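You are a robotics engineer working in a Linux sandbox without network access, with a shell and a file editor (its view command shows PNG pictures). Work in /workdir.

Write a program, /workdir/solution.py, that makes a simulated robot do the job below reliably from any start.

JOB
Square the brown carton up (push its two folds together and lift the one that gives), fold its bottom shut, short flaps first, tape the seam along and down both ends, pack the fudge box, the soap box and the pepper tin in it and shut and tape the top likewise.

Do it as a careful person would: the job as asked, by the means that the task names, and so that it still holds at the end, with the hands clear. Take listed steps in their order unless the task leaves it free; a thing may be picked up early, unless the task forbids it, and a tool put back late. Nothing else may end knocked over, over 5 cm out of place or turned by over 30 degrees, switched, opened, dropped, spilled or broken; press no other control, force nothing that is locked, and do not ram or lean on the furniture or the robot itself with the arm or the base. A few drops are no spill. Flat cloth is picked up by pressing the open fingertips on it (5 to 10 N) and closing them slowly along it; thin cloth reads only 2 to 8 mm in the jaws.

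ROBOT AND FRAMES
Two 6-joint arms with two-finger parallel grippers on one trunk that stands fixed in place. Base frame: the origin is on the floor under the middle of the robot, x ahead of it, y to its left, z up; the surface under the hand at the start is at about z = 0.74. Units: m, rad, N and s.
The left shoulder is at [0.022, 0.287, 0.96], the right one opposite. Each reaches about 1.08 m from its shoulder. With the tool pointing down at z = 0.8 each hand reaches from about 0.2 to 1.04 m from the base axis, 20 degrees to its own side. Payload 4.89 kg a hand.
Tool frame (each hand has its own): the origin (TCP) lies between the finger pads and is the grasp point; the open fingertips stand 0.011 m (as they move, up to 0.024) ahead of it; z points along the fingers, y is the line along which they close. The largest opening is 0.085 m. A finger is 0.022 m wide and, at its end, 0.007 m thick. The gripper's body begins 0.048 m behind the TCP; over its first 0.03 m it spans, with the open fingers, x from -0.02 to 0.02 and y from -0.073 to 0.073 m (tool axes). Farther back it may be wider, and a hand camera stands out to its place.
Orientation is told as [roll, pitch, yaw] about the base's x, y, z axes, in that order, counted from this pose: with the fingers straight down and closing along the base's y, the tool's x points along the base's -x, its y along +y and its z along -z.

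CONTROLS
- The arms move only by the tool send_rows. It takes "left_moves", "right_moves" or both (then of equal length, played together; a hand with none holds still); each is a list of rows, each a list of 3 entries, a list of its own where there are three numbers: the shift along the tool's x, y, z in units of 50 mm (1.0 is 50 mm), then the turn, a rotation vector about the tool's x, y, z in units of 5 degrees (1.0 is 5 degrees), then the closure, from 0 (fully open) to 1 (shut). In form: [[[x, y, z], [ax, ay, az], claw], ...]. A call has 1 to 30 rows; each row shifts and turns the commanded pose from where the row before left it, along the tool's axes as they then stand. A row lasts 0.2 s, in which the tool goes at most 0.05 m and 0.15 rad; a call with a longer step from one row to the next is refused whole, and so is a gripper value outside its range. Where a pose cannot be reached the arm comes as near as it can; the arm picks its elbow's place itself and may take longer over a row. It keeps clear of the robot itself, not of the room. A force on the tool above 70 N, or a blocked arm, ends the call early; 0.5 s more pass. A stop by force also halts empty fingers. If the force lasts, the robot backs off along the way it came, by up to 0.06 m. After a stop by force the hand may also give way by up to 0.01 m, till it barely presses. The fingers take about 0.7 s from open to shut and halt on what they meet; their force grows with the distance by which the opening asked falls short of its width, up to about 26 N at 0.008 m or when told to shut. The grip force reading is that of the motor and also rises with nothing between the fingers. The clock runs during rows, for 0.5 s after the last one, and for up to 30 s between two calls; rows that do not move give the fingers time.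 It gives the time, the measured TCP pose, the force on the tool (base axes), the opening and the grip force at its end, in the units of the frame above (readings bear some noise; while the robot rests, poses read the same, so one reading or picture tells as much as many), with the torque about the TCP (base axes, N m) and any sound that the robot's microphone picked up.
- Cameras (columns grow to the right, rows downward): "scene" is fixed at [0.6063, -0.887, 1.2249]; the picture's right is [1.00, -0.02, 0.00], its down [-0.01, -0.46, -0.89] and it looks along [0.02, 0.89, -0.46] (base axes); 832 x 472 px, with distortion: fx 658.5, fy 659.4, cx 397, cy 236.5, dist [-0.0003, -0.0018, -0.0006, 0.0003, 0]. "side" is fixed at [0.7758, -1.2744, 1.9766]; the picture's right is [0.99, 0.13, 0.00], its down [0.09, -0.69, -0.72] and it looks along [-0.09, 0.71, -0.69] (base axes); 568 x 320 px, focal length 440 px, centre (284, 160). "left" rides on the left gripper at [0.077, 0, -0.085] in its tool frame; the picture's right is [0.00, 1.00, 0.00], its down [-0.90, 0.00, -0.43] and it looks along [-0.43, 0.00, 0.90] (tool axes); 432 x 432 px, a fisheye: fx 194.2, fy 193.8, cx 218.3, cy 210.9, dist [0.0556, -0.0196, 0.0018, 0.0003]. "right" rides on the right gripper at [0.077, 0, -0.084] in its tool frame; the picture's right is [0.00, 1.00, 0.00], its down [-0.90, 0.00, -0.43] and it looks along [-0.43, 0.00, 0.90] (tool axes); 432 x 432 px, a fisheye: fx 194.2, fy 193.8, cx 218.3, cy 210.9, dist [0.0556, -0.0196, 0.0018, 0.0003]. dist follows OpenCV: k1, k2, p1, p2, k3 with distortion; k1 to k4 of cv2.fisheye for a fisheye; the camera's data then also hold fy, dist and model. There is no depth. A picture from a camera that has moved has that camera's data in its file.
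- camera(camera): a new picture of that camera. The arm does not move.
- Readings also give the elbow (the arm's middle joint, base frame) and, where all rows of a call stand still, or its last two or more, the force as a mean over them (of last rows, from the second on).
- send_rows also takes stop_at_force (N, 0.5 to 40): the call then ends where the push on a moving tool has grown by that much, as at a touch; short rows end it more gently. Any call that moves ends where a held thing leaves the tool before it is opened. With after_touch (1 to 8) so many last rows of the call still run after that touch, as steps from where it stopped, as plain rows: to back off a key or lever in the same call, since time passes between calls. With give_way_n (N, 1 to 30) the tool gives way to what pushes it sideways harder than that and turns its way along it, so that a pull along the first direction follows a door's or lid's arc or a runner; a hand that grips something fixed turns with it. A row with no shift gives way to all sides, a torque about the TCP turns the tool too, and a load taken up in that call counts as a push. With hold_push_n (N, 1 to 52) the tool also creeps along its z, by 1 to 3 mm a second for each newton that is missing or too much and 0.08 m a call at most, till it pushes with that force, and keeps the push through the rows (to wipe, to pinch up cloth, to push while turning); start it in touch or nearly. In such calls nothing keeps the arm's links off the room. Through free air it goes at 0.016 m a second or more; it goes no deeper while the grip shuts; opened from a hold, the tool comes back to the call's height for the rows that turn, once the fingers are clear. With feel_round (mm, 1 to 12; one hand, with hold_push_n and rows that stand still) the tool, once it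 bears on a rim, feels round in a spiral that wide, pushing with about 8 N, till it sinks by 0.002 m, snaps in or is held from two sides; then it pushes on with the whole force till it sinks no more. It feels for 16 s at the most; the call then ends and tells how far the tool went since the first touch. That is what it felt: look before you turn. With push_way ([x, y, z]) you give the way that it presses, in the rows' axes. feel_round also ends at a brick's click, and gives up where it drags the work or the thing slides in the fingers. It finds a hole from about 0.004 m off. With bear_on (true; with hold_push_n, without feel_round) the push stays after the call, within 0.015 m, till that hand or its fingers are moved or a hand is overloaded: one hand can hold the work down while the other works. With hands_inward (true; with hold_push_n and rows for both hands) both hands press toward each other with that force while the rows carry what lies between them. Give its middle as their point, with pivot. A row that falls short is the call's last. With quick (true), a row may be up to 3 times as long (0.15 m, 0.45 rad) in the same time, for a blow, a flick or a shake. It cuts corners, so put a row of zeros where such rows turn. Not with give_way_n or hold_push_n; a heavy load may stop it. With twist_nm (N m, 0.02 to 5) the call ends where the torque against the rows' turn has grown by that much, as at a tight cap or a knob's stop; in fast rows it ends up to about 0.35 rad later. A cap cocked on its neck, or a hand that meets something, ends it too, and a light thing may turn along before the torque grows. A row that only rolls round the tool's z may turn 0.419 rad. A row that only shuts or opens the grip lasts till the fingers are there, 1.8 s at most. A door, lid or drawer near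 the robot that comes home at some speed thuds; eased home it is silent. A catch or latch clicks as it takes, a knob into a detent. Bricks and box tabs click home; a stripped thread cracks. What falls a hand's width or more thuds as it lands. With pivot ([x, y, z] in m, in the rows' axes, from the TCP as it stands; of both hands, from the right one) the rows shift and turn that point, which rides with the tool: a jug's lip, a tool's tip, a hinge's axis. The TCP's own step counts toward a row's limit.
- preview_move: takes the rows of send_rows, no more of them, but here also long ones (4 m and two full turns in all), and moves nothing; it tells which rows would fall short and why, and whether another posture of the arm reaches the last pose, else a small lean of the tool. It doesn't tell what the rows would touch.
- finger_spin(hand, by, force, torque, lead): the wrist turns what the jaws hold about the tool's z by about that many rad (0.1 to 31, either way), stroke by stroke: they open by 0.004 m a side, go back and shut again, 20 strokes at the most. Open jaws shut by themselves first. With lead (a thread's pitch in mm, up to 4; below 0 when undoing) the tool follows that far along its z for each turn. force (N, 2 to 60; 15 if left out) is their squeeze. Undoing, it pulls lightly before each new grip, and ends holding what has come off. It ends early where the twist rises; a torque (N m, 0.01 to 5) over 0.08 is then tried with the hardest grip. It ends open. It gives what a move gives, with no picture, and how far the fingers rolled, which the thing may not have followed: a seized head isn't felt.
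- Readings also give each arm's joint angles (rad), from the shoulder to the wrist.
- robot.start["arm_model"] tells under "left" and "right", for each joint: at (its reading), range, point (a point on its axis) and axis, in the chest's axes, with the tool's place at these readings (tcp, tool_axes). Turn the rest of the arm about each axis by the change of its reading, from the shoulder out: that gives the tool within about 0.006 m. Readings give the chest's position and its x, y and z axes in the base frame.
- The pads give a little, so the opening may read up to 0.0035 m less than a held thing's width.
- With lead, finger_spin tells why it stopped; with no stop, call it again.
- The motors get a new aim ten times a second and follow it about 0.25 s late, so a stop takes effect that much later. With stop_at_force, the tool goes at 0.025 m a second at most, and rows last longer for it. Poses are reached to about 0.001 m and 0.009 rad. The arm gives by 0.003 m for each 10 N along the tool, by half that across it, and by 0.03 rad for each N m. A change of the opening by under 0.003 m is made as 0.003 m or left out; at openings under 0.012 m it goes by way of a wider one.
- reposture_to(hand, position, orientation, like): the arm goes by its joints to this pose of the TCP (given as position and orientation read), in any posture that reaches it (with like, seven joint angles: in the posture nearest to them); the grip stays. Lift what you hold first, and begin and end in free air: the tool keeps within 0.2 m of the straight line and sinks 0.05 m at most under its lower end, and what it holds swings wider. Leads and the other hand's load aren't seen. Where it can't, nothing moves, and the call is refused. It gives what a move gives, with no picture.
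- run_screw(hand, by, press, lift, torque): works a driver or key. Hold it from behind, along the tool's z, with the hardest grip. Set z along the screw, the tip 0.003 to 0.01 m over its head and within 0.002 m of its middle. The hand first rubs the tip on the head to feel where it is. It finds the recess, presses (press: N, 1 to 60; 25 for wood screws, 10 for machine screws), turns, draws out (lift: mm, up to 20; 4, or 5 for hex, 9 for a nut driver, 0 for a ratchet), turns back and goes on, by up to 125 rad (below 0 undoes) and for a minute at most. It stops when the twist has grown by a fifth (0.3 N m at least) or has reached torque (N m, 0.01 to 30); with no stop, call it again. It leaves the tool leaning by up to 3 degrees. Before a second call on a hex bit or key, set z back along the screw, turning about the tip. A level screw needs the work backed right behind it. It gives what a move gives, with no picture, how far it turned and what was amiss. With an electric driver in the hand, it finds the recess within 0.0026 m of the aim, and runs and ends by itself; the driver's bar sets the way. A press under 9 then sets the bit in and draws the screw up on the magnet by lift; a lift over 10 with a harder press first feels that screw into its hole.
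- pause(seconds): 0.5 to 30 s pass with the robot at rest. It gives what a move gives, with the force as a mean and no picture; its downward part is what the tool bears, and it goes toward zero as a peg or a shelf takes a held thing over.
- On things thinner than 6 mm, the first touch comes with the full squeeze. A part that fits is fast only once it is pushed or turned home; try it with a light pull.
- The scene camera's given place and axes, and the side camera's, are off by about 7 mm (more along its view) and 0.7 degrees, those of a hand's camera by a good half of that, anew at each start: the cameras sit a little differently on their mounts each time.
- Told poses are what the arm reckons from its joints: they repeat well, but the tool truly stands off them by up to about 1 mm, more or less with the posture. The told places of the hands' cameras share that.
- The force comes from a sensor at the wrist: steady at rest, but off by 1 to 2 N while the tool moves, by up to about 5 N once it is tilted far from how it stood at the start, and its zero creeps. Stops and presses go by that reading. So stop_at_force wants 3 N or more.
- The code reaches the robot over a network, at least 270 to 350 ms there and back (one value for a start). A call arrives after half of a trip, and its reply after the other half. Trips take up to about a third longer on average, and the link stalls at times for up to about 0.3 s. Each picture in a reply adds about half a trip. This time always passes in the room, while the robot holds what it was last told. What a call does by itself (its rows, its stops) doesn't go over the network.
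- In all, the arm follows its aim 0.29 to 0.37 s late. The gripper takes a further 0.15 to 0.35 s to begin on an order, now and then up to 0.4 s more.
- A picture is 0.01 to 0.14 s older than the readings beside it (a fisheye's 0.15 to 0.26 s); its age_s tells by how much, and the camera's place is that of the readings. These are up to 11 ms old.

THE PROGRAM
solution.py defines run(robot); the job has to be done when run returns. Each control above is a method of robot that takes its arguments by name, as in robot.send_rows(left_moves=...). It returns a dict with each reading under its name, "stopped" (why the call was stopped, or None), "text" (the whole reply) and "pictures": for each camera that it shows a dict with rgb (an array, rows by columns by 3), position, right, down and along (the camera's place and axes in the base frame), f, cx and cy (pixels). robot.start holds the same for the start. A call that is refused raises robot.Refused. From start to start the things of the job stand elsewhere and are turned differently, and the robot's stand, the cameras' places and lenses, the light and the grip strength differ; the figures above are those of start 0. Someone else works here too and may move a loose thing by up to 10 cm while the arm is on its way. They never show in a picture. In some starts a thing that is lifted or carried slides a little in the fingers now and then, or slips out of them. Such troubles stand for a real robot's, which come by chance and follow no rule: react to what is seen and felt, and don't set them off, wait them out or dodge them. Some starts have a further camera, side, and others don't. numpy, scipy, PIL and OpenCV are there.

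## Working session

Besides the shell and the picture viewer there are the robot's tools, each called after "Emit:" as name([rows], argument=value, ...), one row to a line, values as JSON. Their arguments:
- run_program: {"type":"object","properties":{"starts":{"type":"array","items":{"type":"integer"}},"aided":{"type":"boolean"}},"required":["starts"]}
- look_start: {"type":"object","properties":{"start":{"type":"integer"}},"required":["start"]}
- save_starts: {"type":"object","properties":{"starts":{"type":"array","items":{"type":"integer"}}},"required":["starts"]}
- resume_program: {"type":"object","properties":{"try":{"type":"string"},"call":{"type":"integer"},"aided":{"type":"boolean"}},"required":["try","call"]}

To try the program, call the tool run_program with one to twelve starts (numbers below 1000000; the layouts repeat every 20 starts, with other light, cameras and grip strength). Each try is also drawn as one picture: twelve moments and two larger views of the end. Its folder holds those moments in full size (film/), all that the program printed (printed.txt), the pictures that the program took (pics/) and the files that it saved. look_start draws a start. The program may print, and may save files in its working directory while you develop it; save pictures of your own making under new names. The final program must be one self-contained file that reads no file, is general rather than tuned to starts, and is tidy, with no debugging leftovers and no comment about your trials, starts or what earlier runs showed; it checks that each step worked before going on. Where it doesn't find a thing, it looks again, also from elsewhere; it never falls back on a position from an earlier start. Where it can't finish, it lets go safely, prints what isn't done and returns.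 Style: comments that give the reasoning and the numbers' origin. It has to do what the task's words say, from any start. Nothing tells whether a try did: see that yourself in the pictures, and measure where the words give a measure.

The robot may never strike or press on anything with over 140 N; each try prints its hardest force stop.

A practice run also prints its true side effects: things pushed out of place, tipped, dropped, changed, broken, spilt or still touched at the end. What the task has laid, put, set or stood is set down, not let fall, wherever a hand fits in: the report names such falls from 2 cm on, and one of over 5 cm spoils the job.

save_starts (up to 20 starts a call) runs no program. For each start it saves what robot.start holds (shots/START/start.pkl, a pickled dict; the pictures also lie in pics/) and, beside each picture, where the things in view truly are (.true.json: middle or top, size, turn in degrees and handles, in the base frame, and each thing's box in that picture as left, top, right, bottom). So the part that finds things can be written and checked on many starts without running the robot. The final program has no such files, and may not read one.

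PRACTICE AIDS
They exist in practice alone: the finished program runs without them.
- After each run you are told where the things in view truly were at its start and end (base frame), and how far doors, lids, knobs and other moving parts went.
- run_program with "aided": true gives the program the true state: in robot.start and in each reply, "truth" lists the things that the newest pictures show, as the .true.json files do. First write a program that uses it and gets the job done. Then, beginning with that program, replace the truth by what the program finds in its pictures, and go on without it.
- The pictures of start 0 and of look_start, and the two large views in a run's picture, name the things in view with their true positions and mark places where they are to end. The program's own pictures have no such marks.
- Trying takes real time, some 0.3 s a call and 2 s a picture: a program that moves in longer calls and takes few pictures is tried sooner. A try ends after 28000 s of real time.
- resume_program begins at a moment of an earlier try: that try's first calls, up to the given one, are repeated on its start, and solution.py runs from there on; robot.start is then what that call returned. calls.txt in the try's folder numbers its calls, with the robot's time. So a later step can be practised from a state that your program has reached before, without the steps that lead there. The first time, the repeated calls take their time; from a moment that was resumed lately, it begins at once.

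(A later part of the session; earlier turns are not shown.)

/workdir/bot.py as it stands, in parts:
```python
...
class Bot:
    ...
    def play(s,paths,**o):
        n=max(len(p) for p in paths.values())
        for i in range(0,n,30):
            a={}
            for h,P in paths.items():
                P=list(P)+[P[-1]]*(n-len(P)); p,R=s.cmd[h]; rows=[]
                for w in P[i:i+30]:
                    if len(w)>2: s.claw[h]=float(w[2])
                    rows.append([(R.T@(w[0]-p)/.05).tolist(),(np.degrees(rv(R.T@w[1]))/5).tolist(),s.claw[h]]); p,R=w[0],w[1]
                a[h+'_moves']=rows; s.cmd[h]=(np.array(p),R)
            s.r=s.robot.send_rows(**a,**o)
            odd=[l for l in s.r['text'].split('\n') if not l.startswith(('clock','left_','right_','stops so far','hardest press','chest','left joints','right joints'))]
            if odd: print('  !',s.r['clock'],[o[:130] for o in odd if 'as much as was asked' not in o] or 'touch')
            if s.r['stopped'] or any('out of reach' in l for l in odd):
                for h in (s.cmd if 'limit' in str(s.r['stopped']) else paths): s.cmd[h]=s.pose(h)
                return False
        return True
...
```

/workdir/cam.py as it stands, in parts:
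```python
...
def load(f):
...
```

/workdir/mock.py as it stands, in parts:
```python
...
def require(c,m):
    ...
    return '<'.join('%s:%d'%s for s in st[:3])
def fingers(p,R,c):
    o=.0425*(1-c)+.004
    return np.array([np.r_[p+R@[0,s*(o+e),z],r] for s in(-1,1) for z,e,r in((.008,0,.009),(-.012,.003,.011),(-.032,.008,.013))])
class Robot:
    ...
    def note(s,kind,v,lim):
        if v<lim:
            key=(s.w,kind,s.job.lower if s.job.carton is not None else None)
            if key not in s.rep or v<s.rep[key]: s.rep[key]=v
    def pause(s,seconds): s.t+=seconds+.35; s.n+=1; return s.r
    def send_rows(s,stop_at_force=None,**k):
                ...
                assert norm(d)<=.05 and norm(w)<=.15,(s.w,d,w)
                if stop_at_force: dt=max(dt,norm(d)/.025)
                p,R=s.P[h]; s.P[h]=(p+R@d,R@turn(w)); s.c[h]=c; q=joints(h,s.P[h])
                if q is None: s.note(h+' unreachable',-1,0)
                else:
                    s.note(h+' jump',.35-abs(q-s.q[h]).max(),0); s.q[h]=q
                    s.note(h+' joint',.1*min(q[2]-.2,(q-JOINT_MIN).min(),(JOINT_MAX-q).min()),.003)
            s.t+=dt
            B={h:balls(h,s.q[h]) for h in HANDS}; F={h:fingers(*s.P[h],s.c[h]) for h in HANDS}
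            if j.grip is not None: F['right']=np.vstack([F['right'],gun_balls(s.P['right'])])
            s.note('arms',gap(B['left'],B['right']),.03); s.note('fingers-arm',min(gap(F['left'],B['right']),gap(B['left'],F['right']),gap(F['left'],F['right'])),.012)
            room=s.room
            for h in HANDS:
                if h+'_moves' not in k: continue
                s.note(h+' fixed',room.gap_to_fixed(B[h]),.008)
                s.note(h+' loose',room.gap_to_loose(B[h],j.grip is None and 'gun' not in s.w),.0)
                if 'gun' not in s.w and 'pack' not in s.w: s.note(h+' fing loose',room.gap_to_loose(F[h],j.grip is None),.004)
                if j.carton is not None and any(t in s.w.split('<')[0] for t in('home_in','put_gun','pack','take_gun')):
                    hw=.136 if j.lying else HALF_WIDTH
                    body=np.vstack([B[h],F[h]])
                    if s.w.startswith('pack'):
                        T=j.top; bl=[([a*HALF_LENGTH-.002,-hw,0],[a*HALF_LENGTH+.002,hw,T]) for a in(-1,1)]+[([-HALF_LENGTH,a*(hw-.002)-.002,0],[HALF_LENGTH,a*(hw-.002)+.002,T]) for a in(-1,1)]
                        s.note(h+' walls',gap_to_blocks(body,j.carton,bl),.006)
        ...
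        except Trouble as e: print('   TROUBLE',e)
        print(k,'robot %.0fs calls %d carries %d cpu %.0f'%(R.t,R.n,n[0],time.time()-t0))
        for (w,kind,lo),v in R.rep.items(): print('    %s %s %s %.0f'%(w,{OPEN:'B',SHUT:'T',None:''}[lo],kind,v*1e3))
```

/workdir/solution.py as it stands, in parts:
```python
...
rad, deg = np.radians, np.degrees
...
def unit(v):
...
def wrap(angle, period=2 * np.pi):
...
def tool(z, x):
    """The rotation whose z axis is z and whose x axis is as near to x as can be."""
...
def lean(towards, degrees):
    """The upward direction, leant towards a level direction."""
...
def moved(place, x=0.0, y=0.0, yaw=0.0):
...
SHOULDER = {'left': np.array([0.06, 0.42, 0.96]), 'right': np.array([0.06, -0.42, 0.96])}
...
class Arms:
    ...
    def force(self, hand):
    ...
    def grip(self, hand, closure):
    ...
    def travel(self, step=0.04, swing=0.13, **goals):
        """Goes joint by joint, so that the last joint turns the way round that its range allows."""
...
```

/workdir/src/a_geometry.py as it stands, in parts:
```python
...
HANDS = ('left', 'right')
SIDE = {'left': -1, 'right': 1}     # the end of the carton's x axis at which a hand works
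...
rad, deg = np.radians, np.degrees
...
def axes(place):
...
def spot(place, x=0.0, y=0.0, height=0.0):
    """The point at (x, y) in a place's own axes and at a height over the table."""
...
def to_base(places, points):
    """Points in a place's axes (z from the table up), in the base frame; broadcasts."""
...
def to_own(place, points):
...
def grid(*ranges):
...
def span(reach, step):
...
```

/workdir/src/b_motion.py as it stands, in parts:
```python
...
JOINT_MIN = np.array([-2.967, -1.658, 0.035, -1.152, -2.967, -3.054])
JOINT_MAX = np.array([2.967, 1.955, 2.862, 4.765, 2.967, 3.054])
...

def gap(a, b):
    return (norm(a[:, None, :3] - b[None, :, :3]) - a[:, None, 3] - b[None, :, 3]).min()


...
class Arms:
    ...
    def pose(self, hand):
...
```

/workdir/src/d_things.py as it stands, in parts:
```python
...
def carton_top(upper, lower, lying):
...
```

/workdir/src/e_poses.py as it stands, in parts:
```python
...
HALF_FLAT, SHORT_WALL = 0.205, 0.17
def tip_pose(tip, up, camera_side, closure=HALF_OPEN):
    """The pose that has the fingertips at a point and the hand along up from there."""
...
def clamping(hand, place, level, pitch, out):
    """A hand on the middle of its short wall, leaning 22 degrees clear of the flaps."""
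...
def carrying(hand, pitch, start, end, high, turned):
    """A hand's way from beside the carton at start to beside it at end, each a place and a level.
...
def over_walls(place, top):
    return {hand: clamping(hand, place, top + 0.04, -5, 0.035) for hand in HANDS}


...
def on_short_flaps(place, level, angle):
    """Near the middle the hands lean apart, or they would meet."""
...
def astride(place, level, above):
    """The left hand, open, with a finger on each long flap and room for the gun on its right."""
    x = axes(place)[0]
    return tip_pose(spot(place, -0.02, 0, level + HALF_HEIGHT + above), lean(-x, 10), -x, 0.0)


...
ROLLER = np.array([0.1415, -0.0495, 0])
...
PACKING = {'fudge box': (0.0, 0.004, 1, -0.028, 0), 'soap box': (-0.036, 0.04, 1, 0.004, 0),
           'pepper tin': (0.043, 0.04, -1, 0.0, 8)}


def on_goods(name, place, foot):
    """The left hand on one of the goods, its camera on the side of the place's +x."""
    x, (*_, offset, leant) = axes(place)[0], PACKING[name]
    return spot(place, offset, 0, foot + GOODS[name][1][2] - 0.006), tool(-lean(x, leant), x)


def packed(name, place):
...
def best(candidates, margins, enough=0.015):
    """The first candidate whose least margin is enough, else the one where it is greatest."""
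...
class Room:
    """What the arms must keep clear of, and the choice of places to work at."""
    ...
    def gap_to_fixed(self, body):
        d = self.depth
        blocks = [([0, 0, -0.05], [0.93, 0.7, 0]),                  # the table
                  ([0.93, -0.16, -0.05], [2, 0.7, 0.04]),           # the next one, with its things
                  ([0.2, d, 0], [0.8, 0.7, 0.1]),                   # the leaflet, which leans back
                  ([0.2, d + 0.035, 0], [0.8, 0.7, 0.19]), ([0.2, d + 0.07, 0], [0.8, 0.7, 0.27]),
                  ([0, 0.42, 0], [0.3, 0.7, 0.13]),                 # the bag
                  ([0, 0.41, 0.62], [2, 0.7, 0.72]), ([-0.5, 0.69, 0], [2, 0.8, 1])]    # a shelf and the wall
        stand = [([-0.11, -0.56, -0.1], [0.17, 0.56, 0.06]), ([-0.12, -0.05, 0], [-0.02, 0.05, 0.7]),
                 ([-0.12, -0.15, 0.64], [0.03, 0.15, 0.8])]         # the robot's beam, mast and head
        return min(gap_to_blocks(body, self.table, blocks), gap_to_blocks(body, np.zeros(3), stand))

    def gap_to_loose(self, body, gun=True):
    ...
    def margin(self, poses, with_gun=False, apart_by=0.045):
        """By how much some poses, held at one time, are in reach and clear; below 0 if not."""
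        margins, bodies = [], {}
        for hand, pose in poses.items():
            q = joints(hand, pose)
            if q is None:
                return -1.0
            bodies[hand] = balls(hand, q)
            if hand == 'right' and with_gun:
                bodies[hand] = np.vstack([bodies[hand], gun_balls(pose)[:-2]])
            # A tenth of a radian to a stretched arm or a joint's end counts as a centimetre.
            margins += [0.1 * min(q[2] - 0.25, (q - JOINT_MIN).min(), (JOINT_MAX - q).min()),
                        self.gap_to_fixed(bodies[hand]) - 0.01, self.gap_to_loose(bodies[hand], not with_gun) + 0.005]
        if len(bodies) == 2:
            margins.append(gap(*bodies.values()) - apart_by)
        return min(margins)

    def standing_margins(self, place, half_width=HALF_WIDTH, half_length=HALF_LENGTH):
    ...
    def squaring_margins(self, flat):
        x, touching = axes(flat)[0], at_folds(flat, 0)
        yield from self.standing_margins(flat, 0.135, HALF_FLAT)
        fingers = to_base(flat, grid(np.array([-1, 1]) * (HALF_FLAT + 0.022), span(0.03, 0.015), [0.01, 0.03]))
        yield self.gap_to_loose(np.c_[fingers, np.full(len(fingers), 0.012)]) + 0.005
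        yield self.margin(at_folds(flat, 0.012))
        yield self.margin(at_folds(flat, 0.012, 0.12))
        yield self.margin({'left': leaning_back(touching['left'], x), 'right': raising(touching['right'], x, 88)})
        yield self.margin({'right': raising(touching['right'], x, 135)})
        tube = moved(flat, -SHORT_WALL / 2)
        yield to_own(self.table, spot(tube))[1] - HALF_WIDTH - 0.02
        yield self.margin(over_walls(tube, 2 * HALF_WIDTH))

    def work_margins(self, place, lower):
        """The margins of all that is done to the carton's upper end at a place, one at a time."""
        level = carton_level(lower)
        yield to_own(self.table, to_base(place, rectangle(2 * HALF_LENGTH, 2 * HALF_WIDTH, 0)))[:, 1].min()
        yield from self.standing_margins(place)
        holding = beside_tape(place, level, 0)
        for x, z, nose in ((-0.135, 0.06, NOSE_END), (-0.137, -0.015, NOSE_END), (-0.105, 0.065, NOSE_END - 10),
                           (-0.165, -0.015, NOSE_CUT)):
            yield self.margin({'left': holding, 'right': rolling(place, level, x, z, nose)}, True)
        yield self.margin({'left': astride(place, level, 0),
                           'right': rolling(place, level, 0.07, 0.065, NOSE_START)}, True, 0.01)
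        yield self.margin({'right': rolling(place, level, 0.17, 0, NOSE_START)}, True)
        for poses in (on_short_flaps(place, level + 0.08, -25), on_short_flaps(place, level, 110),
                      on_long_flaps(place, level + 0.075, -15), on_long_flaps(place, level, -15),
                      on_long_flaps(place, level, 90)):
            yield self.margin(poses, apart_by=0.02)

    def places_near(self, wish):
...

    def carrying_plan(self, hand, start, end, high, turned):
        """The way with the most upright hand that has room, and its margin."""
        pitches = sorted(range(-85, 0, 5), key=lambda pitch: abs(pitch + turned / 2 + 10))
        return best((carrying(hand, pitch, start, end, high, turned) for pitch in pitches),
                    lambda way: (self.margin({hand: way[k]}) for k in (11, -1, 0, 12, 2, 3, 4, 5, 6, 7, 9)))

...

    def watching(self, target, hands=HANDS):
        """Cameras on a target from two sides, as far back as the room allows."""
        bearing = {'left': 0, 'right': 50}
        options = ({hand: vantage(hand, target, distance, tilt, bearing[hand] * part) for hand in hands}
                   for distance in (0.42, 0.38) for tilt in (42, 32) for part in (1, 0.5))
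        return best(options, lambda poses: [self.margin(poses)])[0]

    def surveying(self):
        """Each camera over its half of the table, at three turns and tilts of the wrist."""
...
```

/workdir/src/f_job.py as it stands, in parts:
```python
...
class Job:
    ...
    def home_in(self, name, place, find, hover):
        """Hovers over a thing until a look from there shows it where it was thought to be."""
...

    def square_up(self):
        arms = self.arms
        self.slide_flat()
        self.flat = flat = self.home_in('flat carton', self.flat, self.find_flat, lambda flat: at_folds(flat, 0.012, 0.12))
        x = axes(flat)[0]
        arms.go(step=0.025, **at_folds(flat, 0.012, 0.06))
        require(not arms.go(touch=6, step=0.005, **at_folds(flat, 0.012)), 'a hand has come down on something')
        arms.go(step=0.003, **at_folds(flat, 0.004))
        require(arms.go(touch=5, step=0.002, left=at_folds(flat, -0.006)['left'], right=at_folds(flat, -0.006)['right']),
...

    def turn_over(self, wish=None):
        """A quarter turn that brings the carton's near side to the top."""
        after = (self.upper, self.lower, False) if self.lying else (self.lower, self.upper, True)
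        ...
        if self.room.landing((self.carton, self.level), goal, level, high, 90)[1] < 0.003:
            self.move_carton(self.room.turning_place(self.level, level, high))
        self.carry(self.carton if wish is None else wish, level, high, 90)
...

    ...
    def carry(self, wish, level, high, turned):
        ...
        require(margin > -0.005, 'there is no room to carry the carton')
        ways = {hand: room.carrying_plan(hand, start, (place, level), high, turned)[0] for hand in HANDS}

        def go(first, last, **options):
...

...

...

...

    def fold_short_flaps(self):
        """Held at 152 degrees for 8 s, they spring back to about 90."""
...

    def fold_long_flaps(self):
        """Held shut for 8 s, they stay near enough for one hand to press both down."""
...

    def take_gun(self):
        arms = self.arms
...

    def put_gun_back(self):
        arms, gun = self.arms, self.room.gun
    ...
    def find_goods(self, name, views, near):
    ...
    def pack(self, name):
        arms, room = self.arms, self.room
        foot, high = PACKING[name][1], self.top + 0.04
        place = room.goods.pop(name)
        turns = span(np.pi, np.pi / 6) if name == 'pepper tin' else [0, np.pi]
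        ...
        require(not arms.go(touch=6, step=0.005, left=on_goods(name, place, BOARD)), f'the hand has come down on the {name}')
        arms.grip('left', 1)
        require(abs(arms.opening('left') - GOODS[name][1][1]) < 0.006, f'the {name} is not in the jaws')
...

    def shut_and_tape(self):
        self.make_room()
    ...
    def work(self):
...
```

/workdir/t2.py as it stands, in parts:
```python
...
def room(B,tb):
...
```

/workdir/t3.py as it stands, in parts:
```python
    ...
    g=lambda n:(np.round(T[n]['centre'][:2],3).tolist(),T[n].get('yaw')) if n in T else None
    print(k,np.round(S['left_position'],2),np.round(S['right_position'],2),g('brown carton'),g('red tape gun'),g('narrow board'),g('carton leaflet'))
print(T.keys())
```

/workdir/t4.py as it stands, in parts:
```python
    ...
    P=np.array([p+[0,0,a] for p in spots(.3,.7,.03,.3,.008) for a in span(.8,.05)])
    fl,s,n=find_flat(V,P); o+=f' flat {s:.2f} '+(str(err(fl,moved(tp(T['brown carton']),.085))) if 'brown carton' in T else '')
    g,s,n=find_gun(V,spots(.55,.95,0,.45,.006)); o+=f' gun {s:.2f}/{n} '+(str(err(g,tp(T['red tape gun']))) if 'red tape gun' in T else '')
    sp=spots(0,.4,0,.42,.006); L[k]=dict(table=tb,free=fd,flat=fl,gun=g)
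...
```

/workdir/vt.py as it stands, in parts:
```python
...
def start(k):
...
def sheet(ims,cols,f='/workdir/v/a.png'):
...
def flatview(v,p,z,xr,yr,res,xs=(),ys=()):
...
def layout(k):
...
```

```bash
cd /workdir
python3 - <<'EOF'
s=open('src/e_poses.py').read()
s=s.replace("([-0.12, -0.15, 0.64], [0.03, 0.15, 0.8])]","([-0.12, -0.125, 0.66], [0.02, 0.125, 0.8])]")
s=s.replace('''    return {hand: clamping(hand, place, top + 0.04, -5, 0.035) for hand in HANDS}
''','''    x = axes(place)[0]
    return {hand: tip_pose(spot(place, s * (HALF_LENGTH + 0.04), 0, top + 0.03), Z, s * x, 0.2) for hand, s in SIDE.items()}
''')
s=s.replace('''            # A tenth of a radian to a stretched arm or a joint's end counts as a centimetre.
            margins += [0.1 * min(q[2] - 0.25, (q - JOINT_MIN).min(), (JOINT_MAX - q).min()),
                        self.gap_to_fixed(bodies[hand]) - 0.01, self.gap_to_loose(bodies[hand], not with_gun) + 0.005]
''','''            # A tenth of a radian to a stretched arm or a joint's end counts as a centimetre.
            margins += [0.1 * min(q[2] - 0.25, (q - JOINT_MIN).min(), (JOINT_MAX - q).min()),
                        self.gap_to_fixed(bodies[hand]) - 0.01,
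                        self.gap_to_loose(np.vstack([bodies[hand], fingers(pose)]), not with_gun) + 0.003]
''')
s=s.replace('''        fingers = to_base(flat, grid(np.array([-1, 1]) * (HALF_FLAT + 0.022), span(0.03, 0.015), [0.01, 0.03]))
        yield self.gap_to_loose(np.c_[fingers, np.full(len(fingers), 0.012)]) + 0.005
''','')
s=s.replace('''        for poses in (on_short_flaps(place, level + 0.08, -25), on_short_flaps(place, level, 110),
''','''        for name in self.goods if lower == SHUT else ():
            for foot in (PACKING[name][1], CARRY_HEIGHT):
                yield self.margin({'left': on_goods(name, packed(name, place), foot)})
        for poses in (over_walls(place, carton_top(OPEN, lower, False)), on_short_flaps(place, level + 0.08, -25),
                      on_short_flaps(place, level, 110),
''')
s=s.replace('''           'pepper tin': (0.043, 0.04, -1, 0.0, 8)}
''','''           'pepper tin': (0.043, 0.04, -1, 0.0, 8)}
CARRY_HEIGHT = 0.22     # of their feet, 30 mm over the open flaps
''')
a=s.index("    def carrying_plan("); b=s.index("    def watching(")
s=s[:a]+'''    def carrying_plan(self, start, end, high, turned):
        """For both hands the way with the most upright pitch that has room, and the least margin."""
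        pitches = sorted(range(-85, 35 - turned // 2, 5), key=lambda pitch: abs(pitch + turned / 2))
        keys = (11, -1, 0, 12, 2, 3, 4, 5, 6, 7, 9) if turned else (-1, 0, 2, 12)
        ways, least = {}, 1.0
        for hand in HANDS[::-1]:
            ways[hand], margin = best((carrying(hand, pitch, start, end, high, turned) for pitch in pitches),
                                      lambda way: (self.margin({h: w[k] for h, w in {**ways, hand: way}.items()})
                                                   for k in keys), min(least, 0.015))
            least = min(least, margin)
            if least < -0.01:
                break
        return ways, least

    def landing(self, start, wish, level, high, turned):
        """Where to set the carton down: as near to a wish as both arms' reach allows."""
        def margins(place):
            yield from self.standing_margins(place, 0.136 if level == HALF_WIDTH else HALF_WIDTH)
            yield self.margin(over_walls(place, level + 0.136))
            yield self.carrying_plan(start, (place, level), high, turned)[1]

        return best(self.places_near(wish)[:100], margins, 0.006)

    def turning_place(self, level, then, high):
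        """Where the carton can be turned without moving it."""
        def margins(place):
            yield from self.standing_margins(place, 0.136)
            yield self.carrying_plan((place, level), (place, then), high, 90)[1]

        return best(self.places_near(np.r_[spot(self.table, 0.46, 0.17)[:2], rad(-50)]), margins, 0.012)[0]

'''+s[b:]
open('src/e_poses.py','w').write(s)

s=open('src/b_motion.py').read()
s=s.replace('''def gap(a, b):''','''def fingers(pose):
    """The fingers as balls; shut, unless the pose tells their closure."""
    half = 0.0425 * (1 - (pose[2] if len(pose) > 2 else 1))
    points = np.array([[0, s * (half + out), z] for s in (-1, 1) for out, z in ((0.002, 0.009), (0.008, -0.02))])
    return np.c_[pose[0] + points @ pose[1].T, np.full(4, 0.011)]


def gap(a, b):''')
open('src/b_motion.py','w').write(s)

s=open('src/f_job.py').read()
s=s.replace("        ways = {hand: room.carrying_plan(hand, start, (place, level), high, turned)[0] for hand in HANDS}\n","        ways = room.carrying_plan(start, (place, level), high, turned)[0]\n")
s=s.replace("foot, high = PACKING[name][1], self.top + 0.04","foot, high = PACKING[name][1], CARRY_HEIGHT")
open('src/f_job.py','w').write(s)
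s=open('mock.py').read()
s=s.replace("def fingers(p,R,c)","def fingers2(p,R,c)").replace("F={h:fingers(*","F={h:fingers2(*")
s=s.replace("s.note(h+' fixed',room.gap_to_fixed(B[h]),.008)","""g=room.gap_to_fixed(B[h])
                if g<.008: i=int(np.argmin([room.gap_to_fixed(b[None]) for b in B[h]])); s.note(h+' fixed ball %d'%i,g,.008); s.last=to_own(room.table,B[h][i,:3]).round(2)""")
s=s.replace("s.rep[key]=v","s.rep[key]=v")
s=s.replace("        for (w,kind,lo),v in R.rep.items(): print('    %s %s %s %.0f'%(w,{OPEN:'B',SHUT:'T',None:''}[lo],kind,v*1e3))","""        seen={}
        for (w,kind,lo),v in R.rep.items():
            key=(w.split(':')[0],kind,lo)
            if key not in seen or v<seen[key][1]: seen[key]=(w,v)
        for (_,kind,lo),(w,v) in seen.items(): print('    %s %s %s %.0f'%(w,{OPEN:'B',SHUT:'T',None:''}[lo],kind,v*1e3))""")
s=s.replace("        print(k,'robot %.0fs calls %d carries %d cpu %.0f'%(R.t,R.n,n[0],time.time()-t0))","        print('^' if 0 else '',k,'%.0fs carries %d cpu %.0f'%(R.t,n[0],time.time()-t0))")
open('mock.py','w').write(s)
EOF
(python3 mock.py 0 1 2 3 4 5 6 7 8 9 > v/m1.txt &  python3 mock.py 10 11 12 13 14 15 16 17 18 19 > v/m2.txt; wait); cat v/m1.txt v/m2.txt
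```

```text
 0 771s carries 3 cpu 10
    home_in:62<pack:361 T left carton 13
 1 781s carries 4 cpu 10
    home_in:62<pack:361 T left carton 14
 2 783s carries 4 cpu 7
 3 796s carries 4 cpu 8
    home_in:62<pack:361 T left carton 2
 4 802s carries 4 cpu 9
    home_in:62<pack:361 T left carton 12
 5 798s carries 4 cpu 10
    home_in:62<pack:361 T left carton 6
 6 869s carries 6 cpu 13
    home_in:62<pack:361 T left carton 13
 7 792s carries 4 cpu 8
      left fixed ball 24 -22
    home_in:62<pack:361 T left carton 11
 8 797s carries 4 cpu 7
    pack:364 T left fixed ball 32 -25
 9 795s carries 4 cpu 7
    home_in:62<pack:361 T left carton 12
 10 786s carries 4 cpu 8
 11 774s carries 3 cpu 6
    home_in:62<pack:361 T left carton 8
 12 782s carries 4 cpu 7
    home_in:62<pack:361 T left carton 7
 13 782s carries 4 cpu 7
    home_in:62<pack:361 T left carton 13
 14 798s carries 4 cpu 9
 15 804s carries 4 cpu 10
    home_in:62<pack:361 T left carton 9
 16 750s carries 3 cpu 12
    home_in:62<pack:361 T left carton 0
 17 798s carries 4 cpu 9
      left fixed ball 24 -12
    home_in:62<pack:361 T left carton 14
 18 779s carries 4 cpu 7
      left fixed ball 24 -0
 19 793s carries 4 cpu 10
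      left fixed ball 17 -2
    home_in:62<pack:361 T left carton 8
```

```bash
cd /workdir && cat > t8.py <<'EOF'
from vt import *
for k in (8,9,18,20):
    if k==20: break
    r,l=layout(k); S,T,V=start(k)
    print(k,'free',l['free'],{n:to_own(r.table,spot(l[n]))[:2].round(2) for n in GOODS}, 'bag',to_own(r.table,np.array(T['open gear bag']['centre'])) if 'open gear bag' in T else '', T.get('open gear bag',{}).get('size'))
    p=np.array(S['left_position']); print('   start',to_own(r.table,p).round(2),[ (to_own(r.table,P['left'][0]).round(2),round(r.margin(P),3)) for P in r.surveying()])
for k in range(20):
    r,l=layout(k); S,T,V=start(k)
    print(k,round(l['free'],2),to_own(r.table,spot(l['pepper tin']))[:2].round(2),to_own(r.table,np.array(T['open gear bag']['centre'])).round(2) if 'open gear bag' in T else '', to_own(r.table,np.array(S['left_position'])).round(2),to_own(r.table,np.array(S['right_position'])).round(2))
EOF
python3 t8.py; python3 mont.py 2 640 shots/9/pics/000_scene.png shots/8/pics/000_scene.png
```

```text
8 free 0.3450000000000001 {'pepper tin': array([0.09, 0.15]), 'soap box': array([0.08, 0.27]), 'fudge box': array([0.08, 0.38])} bag [0.096 0.497 0.054] None
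   start [0.18 0.5  0.27] [(array([0.19, 0.17, 0.27]), np.float64(0.08)), (array([0.19, 0.18, 0.27]), np.float64(0.079)), (array([0.27, 0.18, 0.27]), np.float64(0.078))]
9 free 0.41500000000000015 {'pepper tin': array([0.14, 0.3 ]), 'soap box': array([0.14, 0.2 ]), 'fudge box': array([0.14, 0.09])} bag [0.102 0.503 0.054] None
   start [0.15 0.36 0.26] [(array([0.19, 0.17, 0.27]), np.float64(0.079)), (array([0.19, 0.18, 0.27]), np.float64(0.077)), (array([0.27, 0.18, 0.27]), np.float64(0.079))]
18 free 0.41000000000000014 {'pepper tin': array([0.13, 0.3 ]), 'soap box': array([0.13, 0.19]), 'fudge box': array([0.14, 0.08])} bag [0.088 0.504 0.054] None
   start [0.11 0.44 0.32] [(array([0.19, 0.17, 0.27]), np.float64(0.072)), (array([0.19, 0.17, 0.27]), np.float64(0.07)), (array([0.27, 0.19, 0.27]), np.float64(0.082))]
0 0.46 [0.11 0.3 ] [0.1  0.51 0.05] [0.17 0.34 0.27] [0.54 0.03 0.31]
1 0.43 [0.08 0.35] [0.09 0.5  0.05] [0.11 0.36 0.28] [0.57 0.   0.3 ]
2 0.47 [0.1 0.3] [0.1  0.51 0.05] [0.17 0.26 0.32] [0.65 0.01 0.24]
3 0.4 [0.15 0.08] [0.1  0.52 0.05] [0.11 0.34 0.33] [ 0.47 -0.05  0.32]
4 0.45 [0.12 0.29] [0.09 0.5  0.05] [0.14 0.28 0.26] [0.49 0.05 0.31]
5 0.42 [0.16 0.31] [0.1  0.51 0.05] [0.19 0.36 0.32] [0.52 0.01 0.33]
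6 0.44 [0.13 0.34] [0.1  0.49 0.05] [0.07 0.31 0.27] [0.67 0.3  0.28]
7 0.44 [0.12 0.12] [0.09 0.5  0.05] [0.17 0.44 0.34] [ 0.45 -0.03  0.34]
8 0.35 [0.09 0.15] [0.1  0.5  0.05] [0.18 0.5  0.27] [0.48 0.03 0.34]
9 0.42 [0.14 0.3 ] [0.1  0.5  0.05] [0.15 0.36 0.26] [0.59 0.03 0.35]
10 0.45 [0.13 0.31] [0.09 0.5  0.05] [0.17 0.45 0.27] [0.44 0.07 0.31]
11 0.42 [0.17 0.29] [0.1  0.5  0.05] [0.1  0.32 0.34] [0.62 0.07 0.28]
12 0.41 [0.16 0.3 ] [0.09 0.5  0.05] [0.16 0.5  0.27] [ 0.45 -0.05  0.27]
13 0.44 [0.14 0.3 ] [0.1  0.51 0.05] [0.08 0.34 0.29] [0.6  0.07 0.24]
14 0.43 [0.12 0.3 ] [0.11 0.5  0.05] [0.2  0.33 0.29] [0.58 0.03 0.3 ]
15 0.43 [0.14 0.29] [0.09 0.5  0.05] [0.11 0.27 0.32] [0.47 0.07 0.33]
16 0.43 [0.13 0.07] [0.1  0.51 0.05] [0.08 0.33 0.34] [0.53 0.02 0.25]
17 0.41 [0.14 0.3 ] [0.09 0.5  0.05] [0.17 0.41 0.33] [ 0.52 -0.02  0.31]
18 0.41 [0.13 0.3 ] [0.09 0.5  0.05] [0.11 0.44 0.32] [0.45 0.05 0.3 ]
19 0.46 [0.15 0.34] [0.1  0.5  0.05] [0.14 0.31 0.35] [ 0.46 -0.09  0.27]
```

View /workdir/v/a.png

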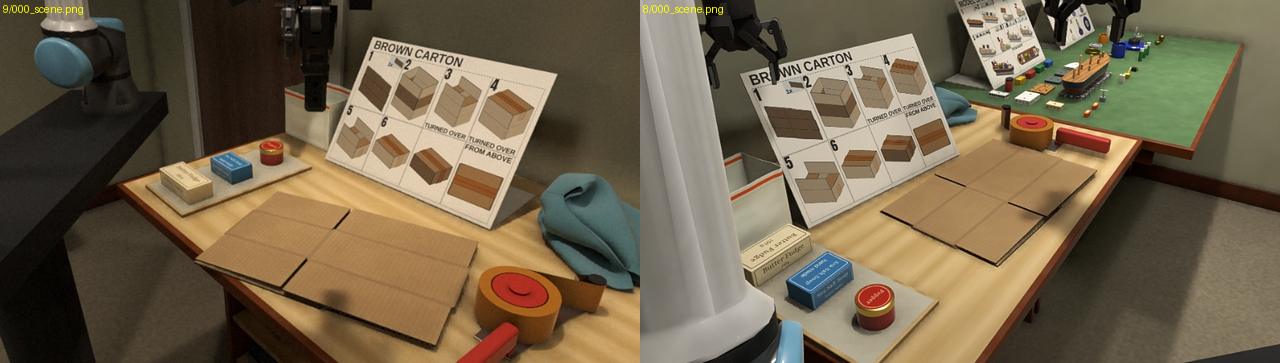

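```bash
cd /workdir && cat > t8.py <<'EOF'
from vt import *
r,l=layout(8); S,T,V=start(8)
print(T['open gear bag'],T.get('fudge box'), to_own(r.table,np.array(T['fudge box']['centre'])))
ims=[flatview(V[0],r.table,z,(-.05,.35),(.25,.65),.001,np.arange(0,.35,.05),np.arange(.3,.65,.05)) for z in (.045,.108)]
r,l=layout(1); S,T,V=start(1)
ims+=[flatview(V[0],r.table,z,(-.05,.35),(.25,.65),.001,np.arange(0,.35,.05),np.arange(.3,.65,.05)) for z in (.108,)]
sheet(ims,3)
EOF
python3 t8.py
```

```text
{'name': 'open gear bag', 'centre': [0.619, 0.386, 0.794], 'corners': [[0.523, 0.403, 0.84], [0.636, 0.29, 0.74], [0.714, 0.368, 0.74], [0.601, 0.481, 0.74]], 'top_z': 0.865, 'box': [190, 63, 346, 217]} {'name': 'fudge box', 'centre': [0.521, 0.309, 0.767], 'size': [0.12, 0.055, 0.036], 'yaw': 134.0, 'tilt': 0, 'foot_top_z': [0.749, 0.785], 'box': [167, 42, 253, 118]} [0.081 0.374 0.027]
```

View /workdir/v/a.png

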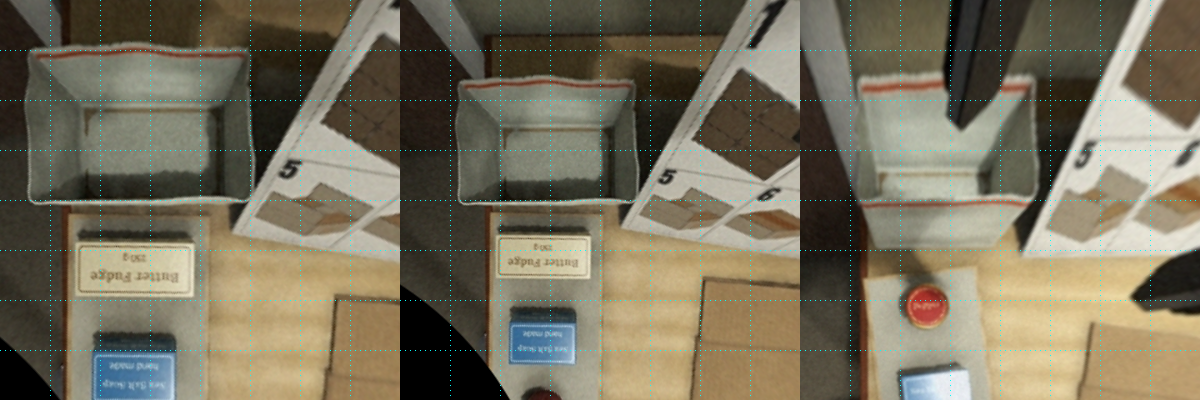

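```bash
cd /workdir && python3 - <<'EOF'
s=open('src/e_poses.py').read()
s=s.replace('''                  ([0.2, d, 0], [0.8, 0.7, 0.1]),                   # the leaflet, which leans back
                  ([0.2, d + 0.035, 0], [0.8, 0.7, 0.19]), ([0.2, d + 0.07, 0], [0.8, 0.7, 0.27]),
                  ([0, 0.42, 0], [0.3, 0.7, 0.13]),                 # the bag
''','''                  ([0.19, d, 0], [0.8, 0.7, 0.1]),                  # the leaflet, which leans back
                  ([0.19, d + 0.035, 0], [0.8, 0.7, 0.19]), ([0.19, d + 0.07, 0], [0.8, 0.7, 0.27]),
                  ([0, 0.44, 0], [0.3, 0.7, 0.13]),                 # the bag
''')
s=s.replace('''def on_goods(name, place, foot):
    """The left hand on one of the goods, its camera on the side of the place's +x."""
    x, (*_, offset, leant) = axes(place)[0], PACKING[name]
    return spot(place, offset, 0, foot + GOODS[name][1][2] - 0.006), tool(-lean(x, leant), x)
''','''def on_goods(name, place, foot, aside=0.0):
    """The left hand on one of the goods, its camera on the side of the place's +x."""
    x, (*_, offset, leant) = axes(place)[0], PACKING[name]
    return spot(place, offset, aside, foot + GOODS[name][1][2] - 0.006), tool(-lean(x, leant), x)
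''')
s+='''
    def way_to_pick(self, name, place):
        """The turn of the hand, and how far aside of the middle it comes down, so that it has room."""
        turns = span(np.pi, np.pi / 6) if name == 'pepper tin' else [0, np.pi]
        outward = unit(spot(place) - SHOULDER['left'])
        places = sorted((moved(place, yaw=yaw) for yaw in turns), key=lambda p: axes(p)[0] @ outward)
        return best(((p, aside) for aside in (0, -0.009, 0.009) for p in places),
                    lambda way: (self.margin({'left': on_goods(name, way[0], foot, way[1]) + (0,)})
                                 for foot in (BOARD, CARRY_HEIGHT)), 0.005)[0]
'''
open('src/e_poses.py','w').write(s)
s=open('src/f_job.py').read()
a=s.index("        place = room.goods.pop(name)"); b=s.index("        arms.grip('left', 1)")
s=s[:a]+'''        place, aside = room.way_to_pick(name, room.goods.pop(name))
        arms.travel(left=on_goods(name, place, high) + (0,))
        place = self.home_in(name, place, lambda views, near: self.find_goods(name, views, near),
                             lambda place: {'left': on_goods(name, place, 0.13)})
        arms.go(step=0.025, left=on_goods(name, place, BOARD + 0.04, aside))
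        require(not arms.go(touch=6, step=0.005, left=on_goods(name, place, BOARD, aside)),
                f'the hand has come down on the {name}')
'''+s[b:]
open('src/f_job.py','w').write(s)
EOF
cat > src/z_debug.py <<'EOF'


# ---- development only
import time as _time, traceback as _tb, inspect as _inspect, pickle as _pickle
np.set_printoptions(precision=3, suppress=True, linewidth=250)
_log = open('log.txt', 'w', buffering=1); _T = {}; _J = [None]; _seen = []
def _where():
    return '<'.join('%s:%d' % (f.function, f.lineno) for f in _inspect.stack(0)[2:] if 'self' in f.frame.f_locals and isinstance(f.frame.f_locals['self'], Job) and f.function[0] not in '_<' and f.function not in ('work', 'shut_and_tape'))[:70]
def log(*a): print('%4.0f' % _J[0].arms.reply['clock'], *a, file=_log)
def _angles():
    return ' '.join(sorted(''.join(w[0] for w in k.split()[2:]).replace('b', 'B', k.split()[2] == 'back') + '%.0f' % v['now'] for k, v in _T.items() if 'now' in v and abs(v['now']) > 1.4))
def _true(name, job):
    try:
        if name == 'carton':
            a, b = (np.array(_T['brown carton %s wall' % s]['centre']) for s in ('left', 'right'))
            return np.r_[(a + b)[:2] / 2, np.arctan2(*(b - a)[1::-1])]
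        t = _T[{'flat': 'brown carton', 'gun': 'red tape gun'}.get(name, name)]
        p = np.r_[t['centre'][:2], rad(t['yaw'])]
        return moved(p, 0.085) if name == 'flat' else p
    except KeyError: return np.full(3, np.nan)
def _err(p, t, period=np.pi): return np.r_[to_own(t, spot(p))[:2] * 1e3, deg(wrap(p[2] - t[2], period))].round(1)
class _Robot:
    def __init__(s, r): s.r = r; s.start = r.start; s.Refused = r.Refused; s.n = 0; s.note(r.start)
    def note(s, reply):
        for t in reply.get('truth', []): _T[t['name']] = t
    def __getattr__(s, name):
        def call(**k):
            s.n += 1; reply = getattr(s.r, name)(**k); s.note(reply)
            odd = [l[:150] for l in reply['text'].split('\n') if name != 'camera' and l and not l.startswith(('clock', 'left_', 'right_', 'stops so far', 'hardest press', 'chest', 'left joints', 'right joints', 'heard: rip'))]
            odd = [o if 'as much as was asked' not in o and 'push on' not in o else 'touch' for o in odd]
            if odd: log('  !', s.n, _where(), odd)
            return reply
        return call
_search, _calibrate, _roll, _look = search, calibrate, Job.roll, Job.look
_last = [None]
def search(*a, **k):
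    _last[0] = r = _search(*a, **k); return r
def calibrate(v):
    r = _calibrate(v); log('mount', (r[0] * 1e3).round(1), r[1:]); return r
def _wrap_find(fn, name):
    def f(self, *a, **k):
        t0 = _time.time(); r = fn(self, *a, **k); n = a[0] if name == 'goods' else name
        log(self.robot.n, _where(), n, 'score %.2f/%d' % _last[0][1:], r[1], 'moved', _err(r[0], a[-1]), 'err', _err(r[0], _true(n, self)), _angles() if n == 'carton' else '', '%.1fs' % (_time.time() - t0))
        _seen.append((self.robot.n, n, _where(), a[-1], r[0], _true(n, self), self.upper, self.lower, self.lying, self.mounts, self.wood)); _pickle.dump(_seen, open('seen.pkl', 'wb'))
        return r
    return f
for _n in ('flat', 'gun', 'carton', 'goods'): setattr(Job, 'find_' + _n, _wrap_find(getattr(Job, 'find_' + _n), _n))
def _logged_roll(self, steps, zero, offset):
    for step in steps:
        felt = _roll(self, [step], zero, offset); F = np.array([*axes(self.carton), Z])
        p, r = self.arms.pose('right'); roller = to_own(self.carton, p + r @ self.grip[1].T @ (ROLLER - self.grip[0])) - self.level * Z
        log('   roll', self.robot.n, '%.0f %.0f a%d n%d' % (step[0] * 1e3, step[1] * 1e3, step[2], step[3]), 'at', (roller * 1e3).round(0), 'F', (F @ (self.arms.force('right') - zero)).round(1), 'off', (offset * 1e3).round(1), 'FL', (F @ self.arms.force('left')).round(0), self.arms.reply['text'].count('rip'))
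    return felt
Job.roll = _logged_roll
def _step(name):
    fn = getattr(Job, name)
    def f(self, *a, **k):
        log('>>', name, 'call', self.robot.n)
        _pickle.dump({k: (v.__dict__ if k == 'room' and v else v) for k, v in self.__dict__.items() if k not in ('robot', 'arms')} | {'aim': self.arms.aim, 'closure': self.arms.closure}, open('state_%d.pkl' % self.robot.n, 'wb'))
        r = fn(self, *a, **k)
        if name == 'survey':
            for n, p in (('flat', self.flat), ('gun', self.room.gun), *self.room.goods.items()): log('  survey', n, _err(p, _true(n, self)))
            log('  board', self.room.board, _T.get('narrow board', {}).get('centre'), 'depth', self.room.depth)
        return r
    setattr(Job, name, f)
for _n in ('survey', 'square_up', 'turn_over', 'move_carton', 'fold_short_flaps', 'fold_long_flaps', 'tape', 'take_gun', 'put_gun_back', 'pack'): _step(_n)
def run(robot):
    job = _J[0] = Job(_Robot(robot))
    try:
        if RESUME:
            st = _pickle.load(open(RESUME[0], 'rb')); job.arms.aim, job.arms.closure = st.pop('aim'), st.pop('closure')
            room = Room(None); room.__dict__ = st.pop('room'); job.__dict__.update(st, room=room); job.robot.n = int(RESUME[0].split('_')[-1][:-4])
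            exec(RESUME[1], globals(), {'self': job})
        else: job.work()
        log('DONE')
    except Exception as e:
        log('FAILED', repr(e), _tb.format_exc()[-700:]); print('FAILED', repr(e))
EOF
cat > build.sh <<'EOF'
#!/bin/bash
# build.sh [state.pkl 'code']  -> dev solution
cd /workdir; cat src/[a-f]_*.py src/z_debug.py > solution.py
if [ -n "$1" ]; then printf 'RESUME = ("/workdir/%s", """%s""")\n' "$1" "$2" >> solution.py; else echo 'RESUME = None' >> solution.py; fi
python3 -c "import ast;ast.parse(open('solution.py').read())"
EOF
chmod +x build.sh; ./build.sh; python3 mock.py 3 8 16
```

```text
 3 800s carries 4 cpu 7
 8 801s carries 4 cpu 7
    pack:362 T left fixed ball 32 -2
 16 754s carries 3 cpu 11
```

Emit:
run_program(starts=[13,0], aided=true)

```text
start 13: the program ran to its end; ended at 54 s after 40 calls; force stops 0; side effects: none; picture: runs/022_start13/film.png
truly, at the start (base frame, m): brown carton middle [0.633, -0.018, 0.742], turned -45.0 degrees; fudge box middle [0.385, 0.103, 0.767], turned -45.0 degrees; brown carton inside top [0.601, -0.049, 0.828], turned -45.0 degrees; soap box middle [0.463, 0.18, 0.766], turned -45.0 degrees; pepper tin middle [0.541, 0.258, 0.768], turned -45.0 degrees; brown carton back bottom flap middle [0.687, -0.204, 0.752], turned to 0.0 degrees (shut 90.0, open 0.0); brown carton right bottom flap middle [0.714, -0.226, 0.745], turned to -0.0 degrees (shut 90.0, open 0.0); brown carton back wall middle [0.753, -0.138, 0.752], turned to 178.0 degrees (shut 90.0, open 0.0); open gear bag middle [0.654, 0.421, 0.794]; brown carton back top flap middle [0.819, -0.071, 0.752], turned to 0.0 degrees (shut 90.0, open 0.0); brown carton front bottom flap middle [0.567, -0.084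, 0.742], turned to 0.0 degrees (shut 90.0, open 0.0); narrow board middle [0.463, 0.18, 0.744], turned -45.0 degrees; brown carton left bottom flap middle [0.544, -0.056, 0.749], turned to 0.0 degrees (shut 90.0, open 0.0); red tape gun middle [0.936, -0.301, 0.769], turned 45.0 degrees; brown carton left wall middle [0.608, 0.007, 0.749], turned to 2.0 degrees (shut 90.0, open 0.0); brown carton front top flap middle [0.699, 0.049, 0.742], turned to 0.0 degrees (shut 90.0, open 0.0)
truly, at the end (base frame, m): brown carton middle [0.633, -0.018, 0.742], turned -45.0 degrees; fudge box middle [0.385, 0.103, 0.767], turned -45.0 degrees; brown carton inside top [0.601, -0.049, 0.828], turned -45.0 degrees; soap box middle [0.463, 0.18, 0.766], turned -45.0 degrees; pepper tin middle [0.541, 0.258, 0.768], turned -45.0 degrees; red tape gun middle [0.936, -0.301, 0.769], turned 45.0 degrees; brown carton left wall middle [0.608, 0.007, 0.749], turned to 2.0 degrees (shut 90.0, open 0.0); brown carton right wall middle [0.778, -0.163, 0.745], turned to 2.0 degrees (shut 90.0, open 0.0); brown carton left bottom flap middle [0.544, -0.056, 0.749], turned to 0.0 degrees (shut 90.0, open 0.0); brown carton right bottom flap middle [0.714, -0.226, 0.745], turned to -0.0 degrees (shut 90.0, open 0.0); narrow board middle [0.463, 0.18, 0.744], turned -45.0 degrees; brown carton back wall middle [0.753, -0.138, 0.752], turned to 178.0 degrees (shut 90.0, open 0.0); brown carton back bottom flap middle [0.687, -0.204, 0.752], turned to 0.0 degrees (shut 90.0, open 0.0); brown carton front bottom flap middle [0.567, -0.084, 0.742], turned to 0.0 degrees (shut 90.0, open 0.0); brown carton left top flap middle [0.672, 0.071, 0.749], turned to 0.0 degrees (shut 90.0, open 0.0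); brown carton right top flap middle [0.841, -0.099, 0.745], turned to -0.0 degrees (shut 90.0, open 0.0)
truly, parts that move: brown carton back bottom flap turns from 90 (shut) to 0 (open) degrees: 0 at the start, 0 to 0 on the way, 0 at the end; brown carton right bottom flap turns from 90 (shut) to 0 (open) degrees: -0 at the start, -0 to -0 on the way, -0 at the end; brown carton back wall turns from 90 (shut) to 0 (open) degrees: 178 at the start, 178 to 178 on the way, 178 at the end; brown carton back top flap turns from 90 (shut) to 0 (open) degrees: 0 at the start, 0 to 0 on the way, 0 at the end; brown carton front bottom flap turns from 90 (shut) to 0 (open) degrees: 0 at the start, 0 to 0 on the way, 0 at the end; brown carton left bottom flap turns from 90 (shut) to 0 (open) degrees: 0 at the start, 0 to 0 on the way, 0 at the end; brown carton left wall turns from 90 (shut) to 0 (open) degrees: 2 at the start, 2 to 2 on the way, 2 at the end; brown carton front top flap turns from 90 (shut) to 0 (open) degrees: 0 at the start, 0 to 0 on the way, 0 at the end
FAILED Trouble('the flat carton is not found')

start 0: the program ran to its end; ended at 80 s after 47 calls; force stops 0; side effects: none; picture: runs/022_start0/film.png
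truly, at the start (base frame, m): brown carton middle [0.611, -0.115, 0.742], turned -37.0 degrees; fudge box middle [0.351, -0.02, 0.767], turned -36.0 degrees; brown carton inside top [0.585, -0.151, 0.828], turned -37.0 degrees; soap box middle [0.415, 0.07, 0.766], turned -36.0 degrees; pepper tin middle [0.479, 0.16, 0.768], turned -36.0 degrees; open gear bag middle [0.619, 0.315, 0.794]; narrow board middle [0.415, 0.07, 0.744], turned -36.0 degrees; brown carton back bottom flap middle [0.69, -0.292, 0.752], turned to 0.0 degrees (shut 90.0, open 0.0); brown carton left top flap middle [0.637, -0.022, 0.749], turned to 0.0 degrees (shut 90.0, open 0.0); brown carton right bottom flap middle [0.721, -0.31, 0.745], turned to -0.0 degrees (shut 90.0, open 0.0); brown carton front bottom flap middle [0.555, -0.19, 0.742], turned to 0.0 degrees (shut 90.0, open 0.0); brown carton front top flap middle [0.668, -0.04, 0.742], turned to 0.0 degrees (shut 90.0, open 0.0); brown carton left bottom flap middle [0.529, -0.166, 0.749], turned to 0.0 degrees (shut 90.0, open 0.0); brown carton left wall middle [0.583, -0.094, 0.749], turned to 2.0 degrees (shut 90.0, open 0.0); brown carton back wall middle [0.747, -0.218, 0.752], turned to 178.0 degrees (shut 90.0, open 0.0); brown carton right wall middle [0.775, -0.239, 0.745], turned to 2.0 degrees (shut 90.0, open 0.0)
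truly, at the end (base frame, m): brown carton middle [0.583, -0.118, 0.742], turned -46.0 degrees; fudge box middle [0.351, -0.02, 0.767], turned -36.0 degrees; brown carton inside top [0.55, -0.148, 0.828], turned -46.0 degrees; soap box middle [0.415, 0.07, 0.766], turned -36.0 degrees; pepper tin middle [0.479, 0.16, 0.768], turned -36.0 degrees; red tape gun middle [0.869, -0.36, 0.769], turned 36.0 degrees; brown carton left wall middle [0.558, -0.092, 0.749], turned to 2.0 degrees (shut 90.0, open 0.0); brown carton right wall middle [0.724, -0.266, 0.745], turned to 2.0 degrees (shut 90.0, open 0.0); narrow board middle [0.415, 0.07, 0.744], turned -36.0 degrees; brown carton left bottom flap middle [0.493, -0.154, 0.749], turned to 0.0 degrees (shut 90.0, open 0.0); brown carton right bottom flap middle [0.659, -0.328, 0.745], turned to -0.0 degrees (shut 90.0, open 0.0); brown carton back wall middle [0.7, -0.241, 0.752], turned to 178.0 degrees (shut 90.0, open 0.0); brown carton back bottom flap middle [0.632, -0.305, 0.752], turned to 0.0 degrees (shut 90.0, open 0.0); brown carton left top flap middle [0.624, -0.03, 0.749], turned to 0.0 degrees (shut 90.0, open 0.0); brown carton front bottom flap middle [0.515, -0.182, 0.742], turned to 0.1 degrees (shut 90.0, open 0.0); brown carton right top flap middle [0.789, -0.204, 0.745], turned to -0.0 degrees (shut 90.0, open 0.0)
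truly, parts that move: brown carton back bottom flap turns from 90 (shut) to 0 (open) degrees: 0 at the start, 0 to 0 on the way, 0 at the end; brown carton left top flap turns from 90 (shut) to 0 (open) degrees: 0 at the start, 0 to 0 on the way, 0 at the end; brown carton right bottom flap turns from 90 (shut) to 0 (open) degrees: -0 at the start, -0 to -0 on the way, -0 at the end; brown carton front bottom flap turns from 90 (shut) to 0 (open) degrees: 0 at the start, 0 to 0.1 on the way, 0.1 at the end; brown carton front top flap turns from 90 (shut) to 0 (open) degrees: 0 at the start, 0 to 0 on the way, 0 at the end; brown carton left bottom flap turns from 90 (shut) to 0 (open) degrees: 0 at the start, 0 to 0 on the way, 0 at the end; brown carton left wall turns from 90 (shut) to 0 (open) degrees: 2 at the start, 2 to 2 on the way, 2 at the end; brown carton back wall turns from 90 (shut) to 0 (open) degrees: 178 at the start, 178 to 178 on the way, 178 at the end
FAILED Trouble('the flat carton is not found')
```

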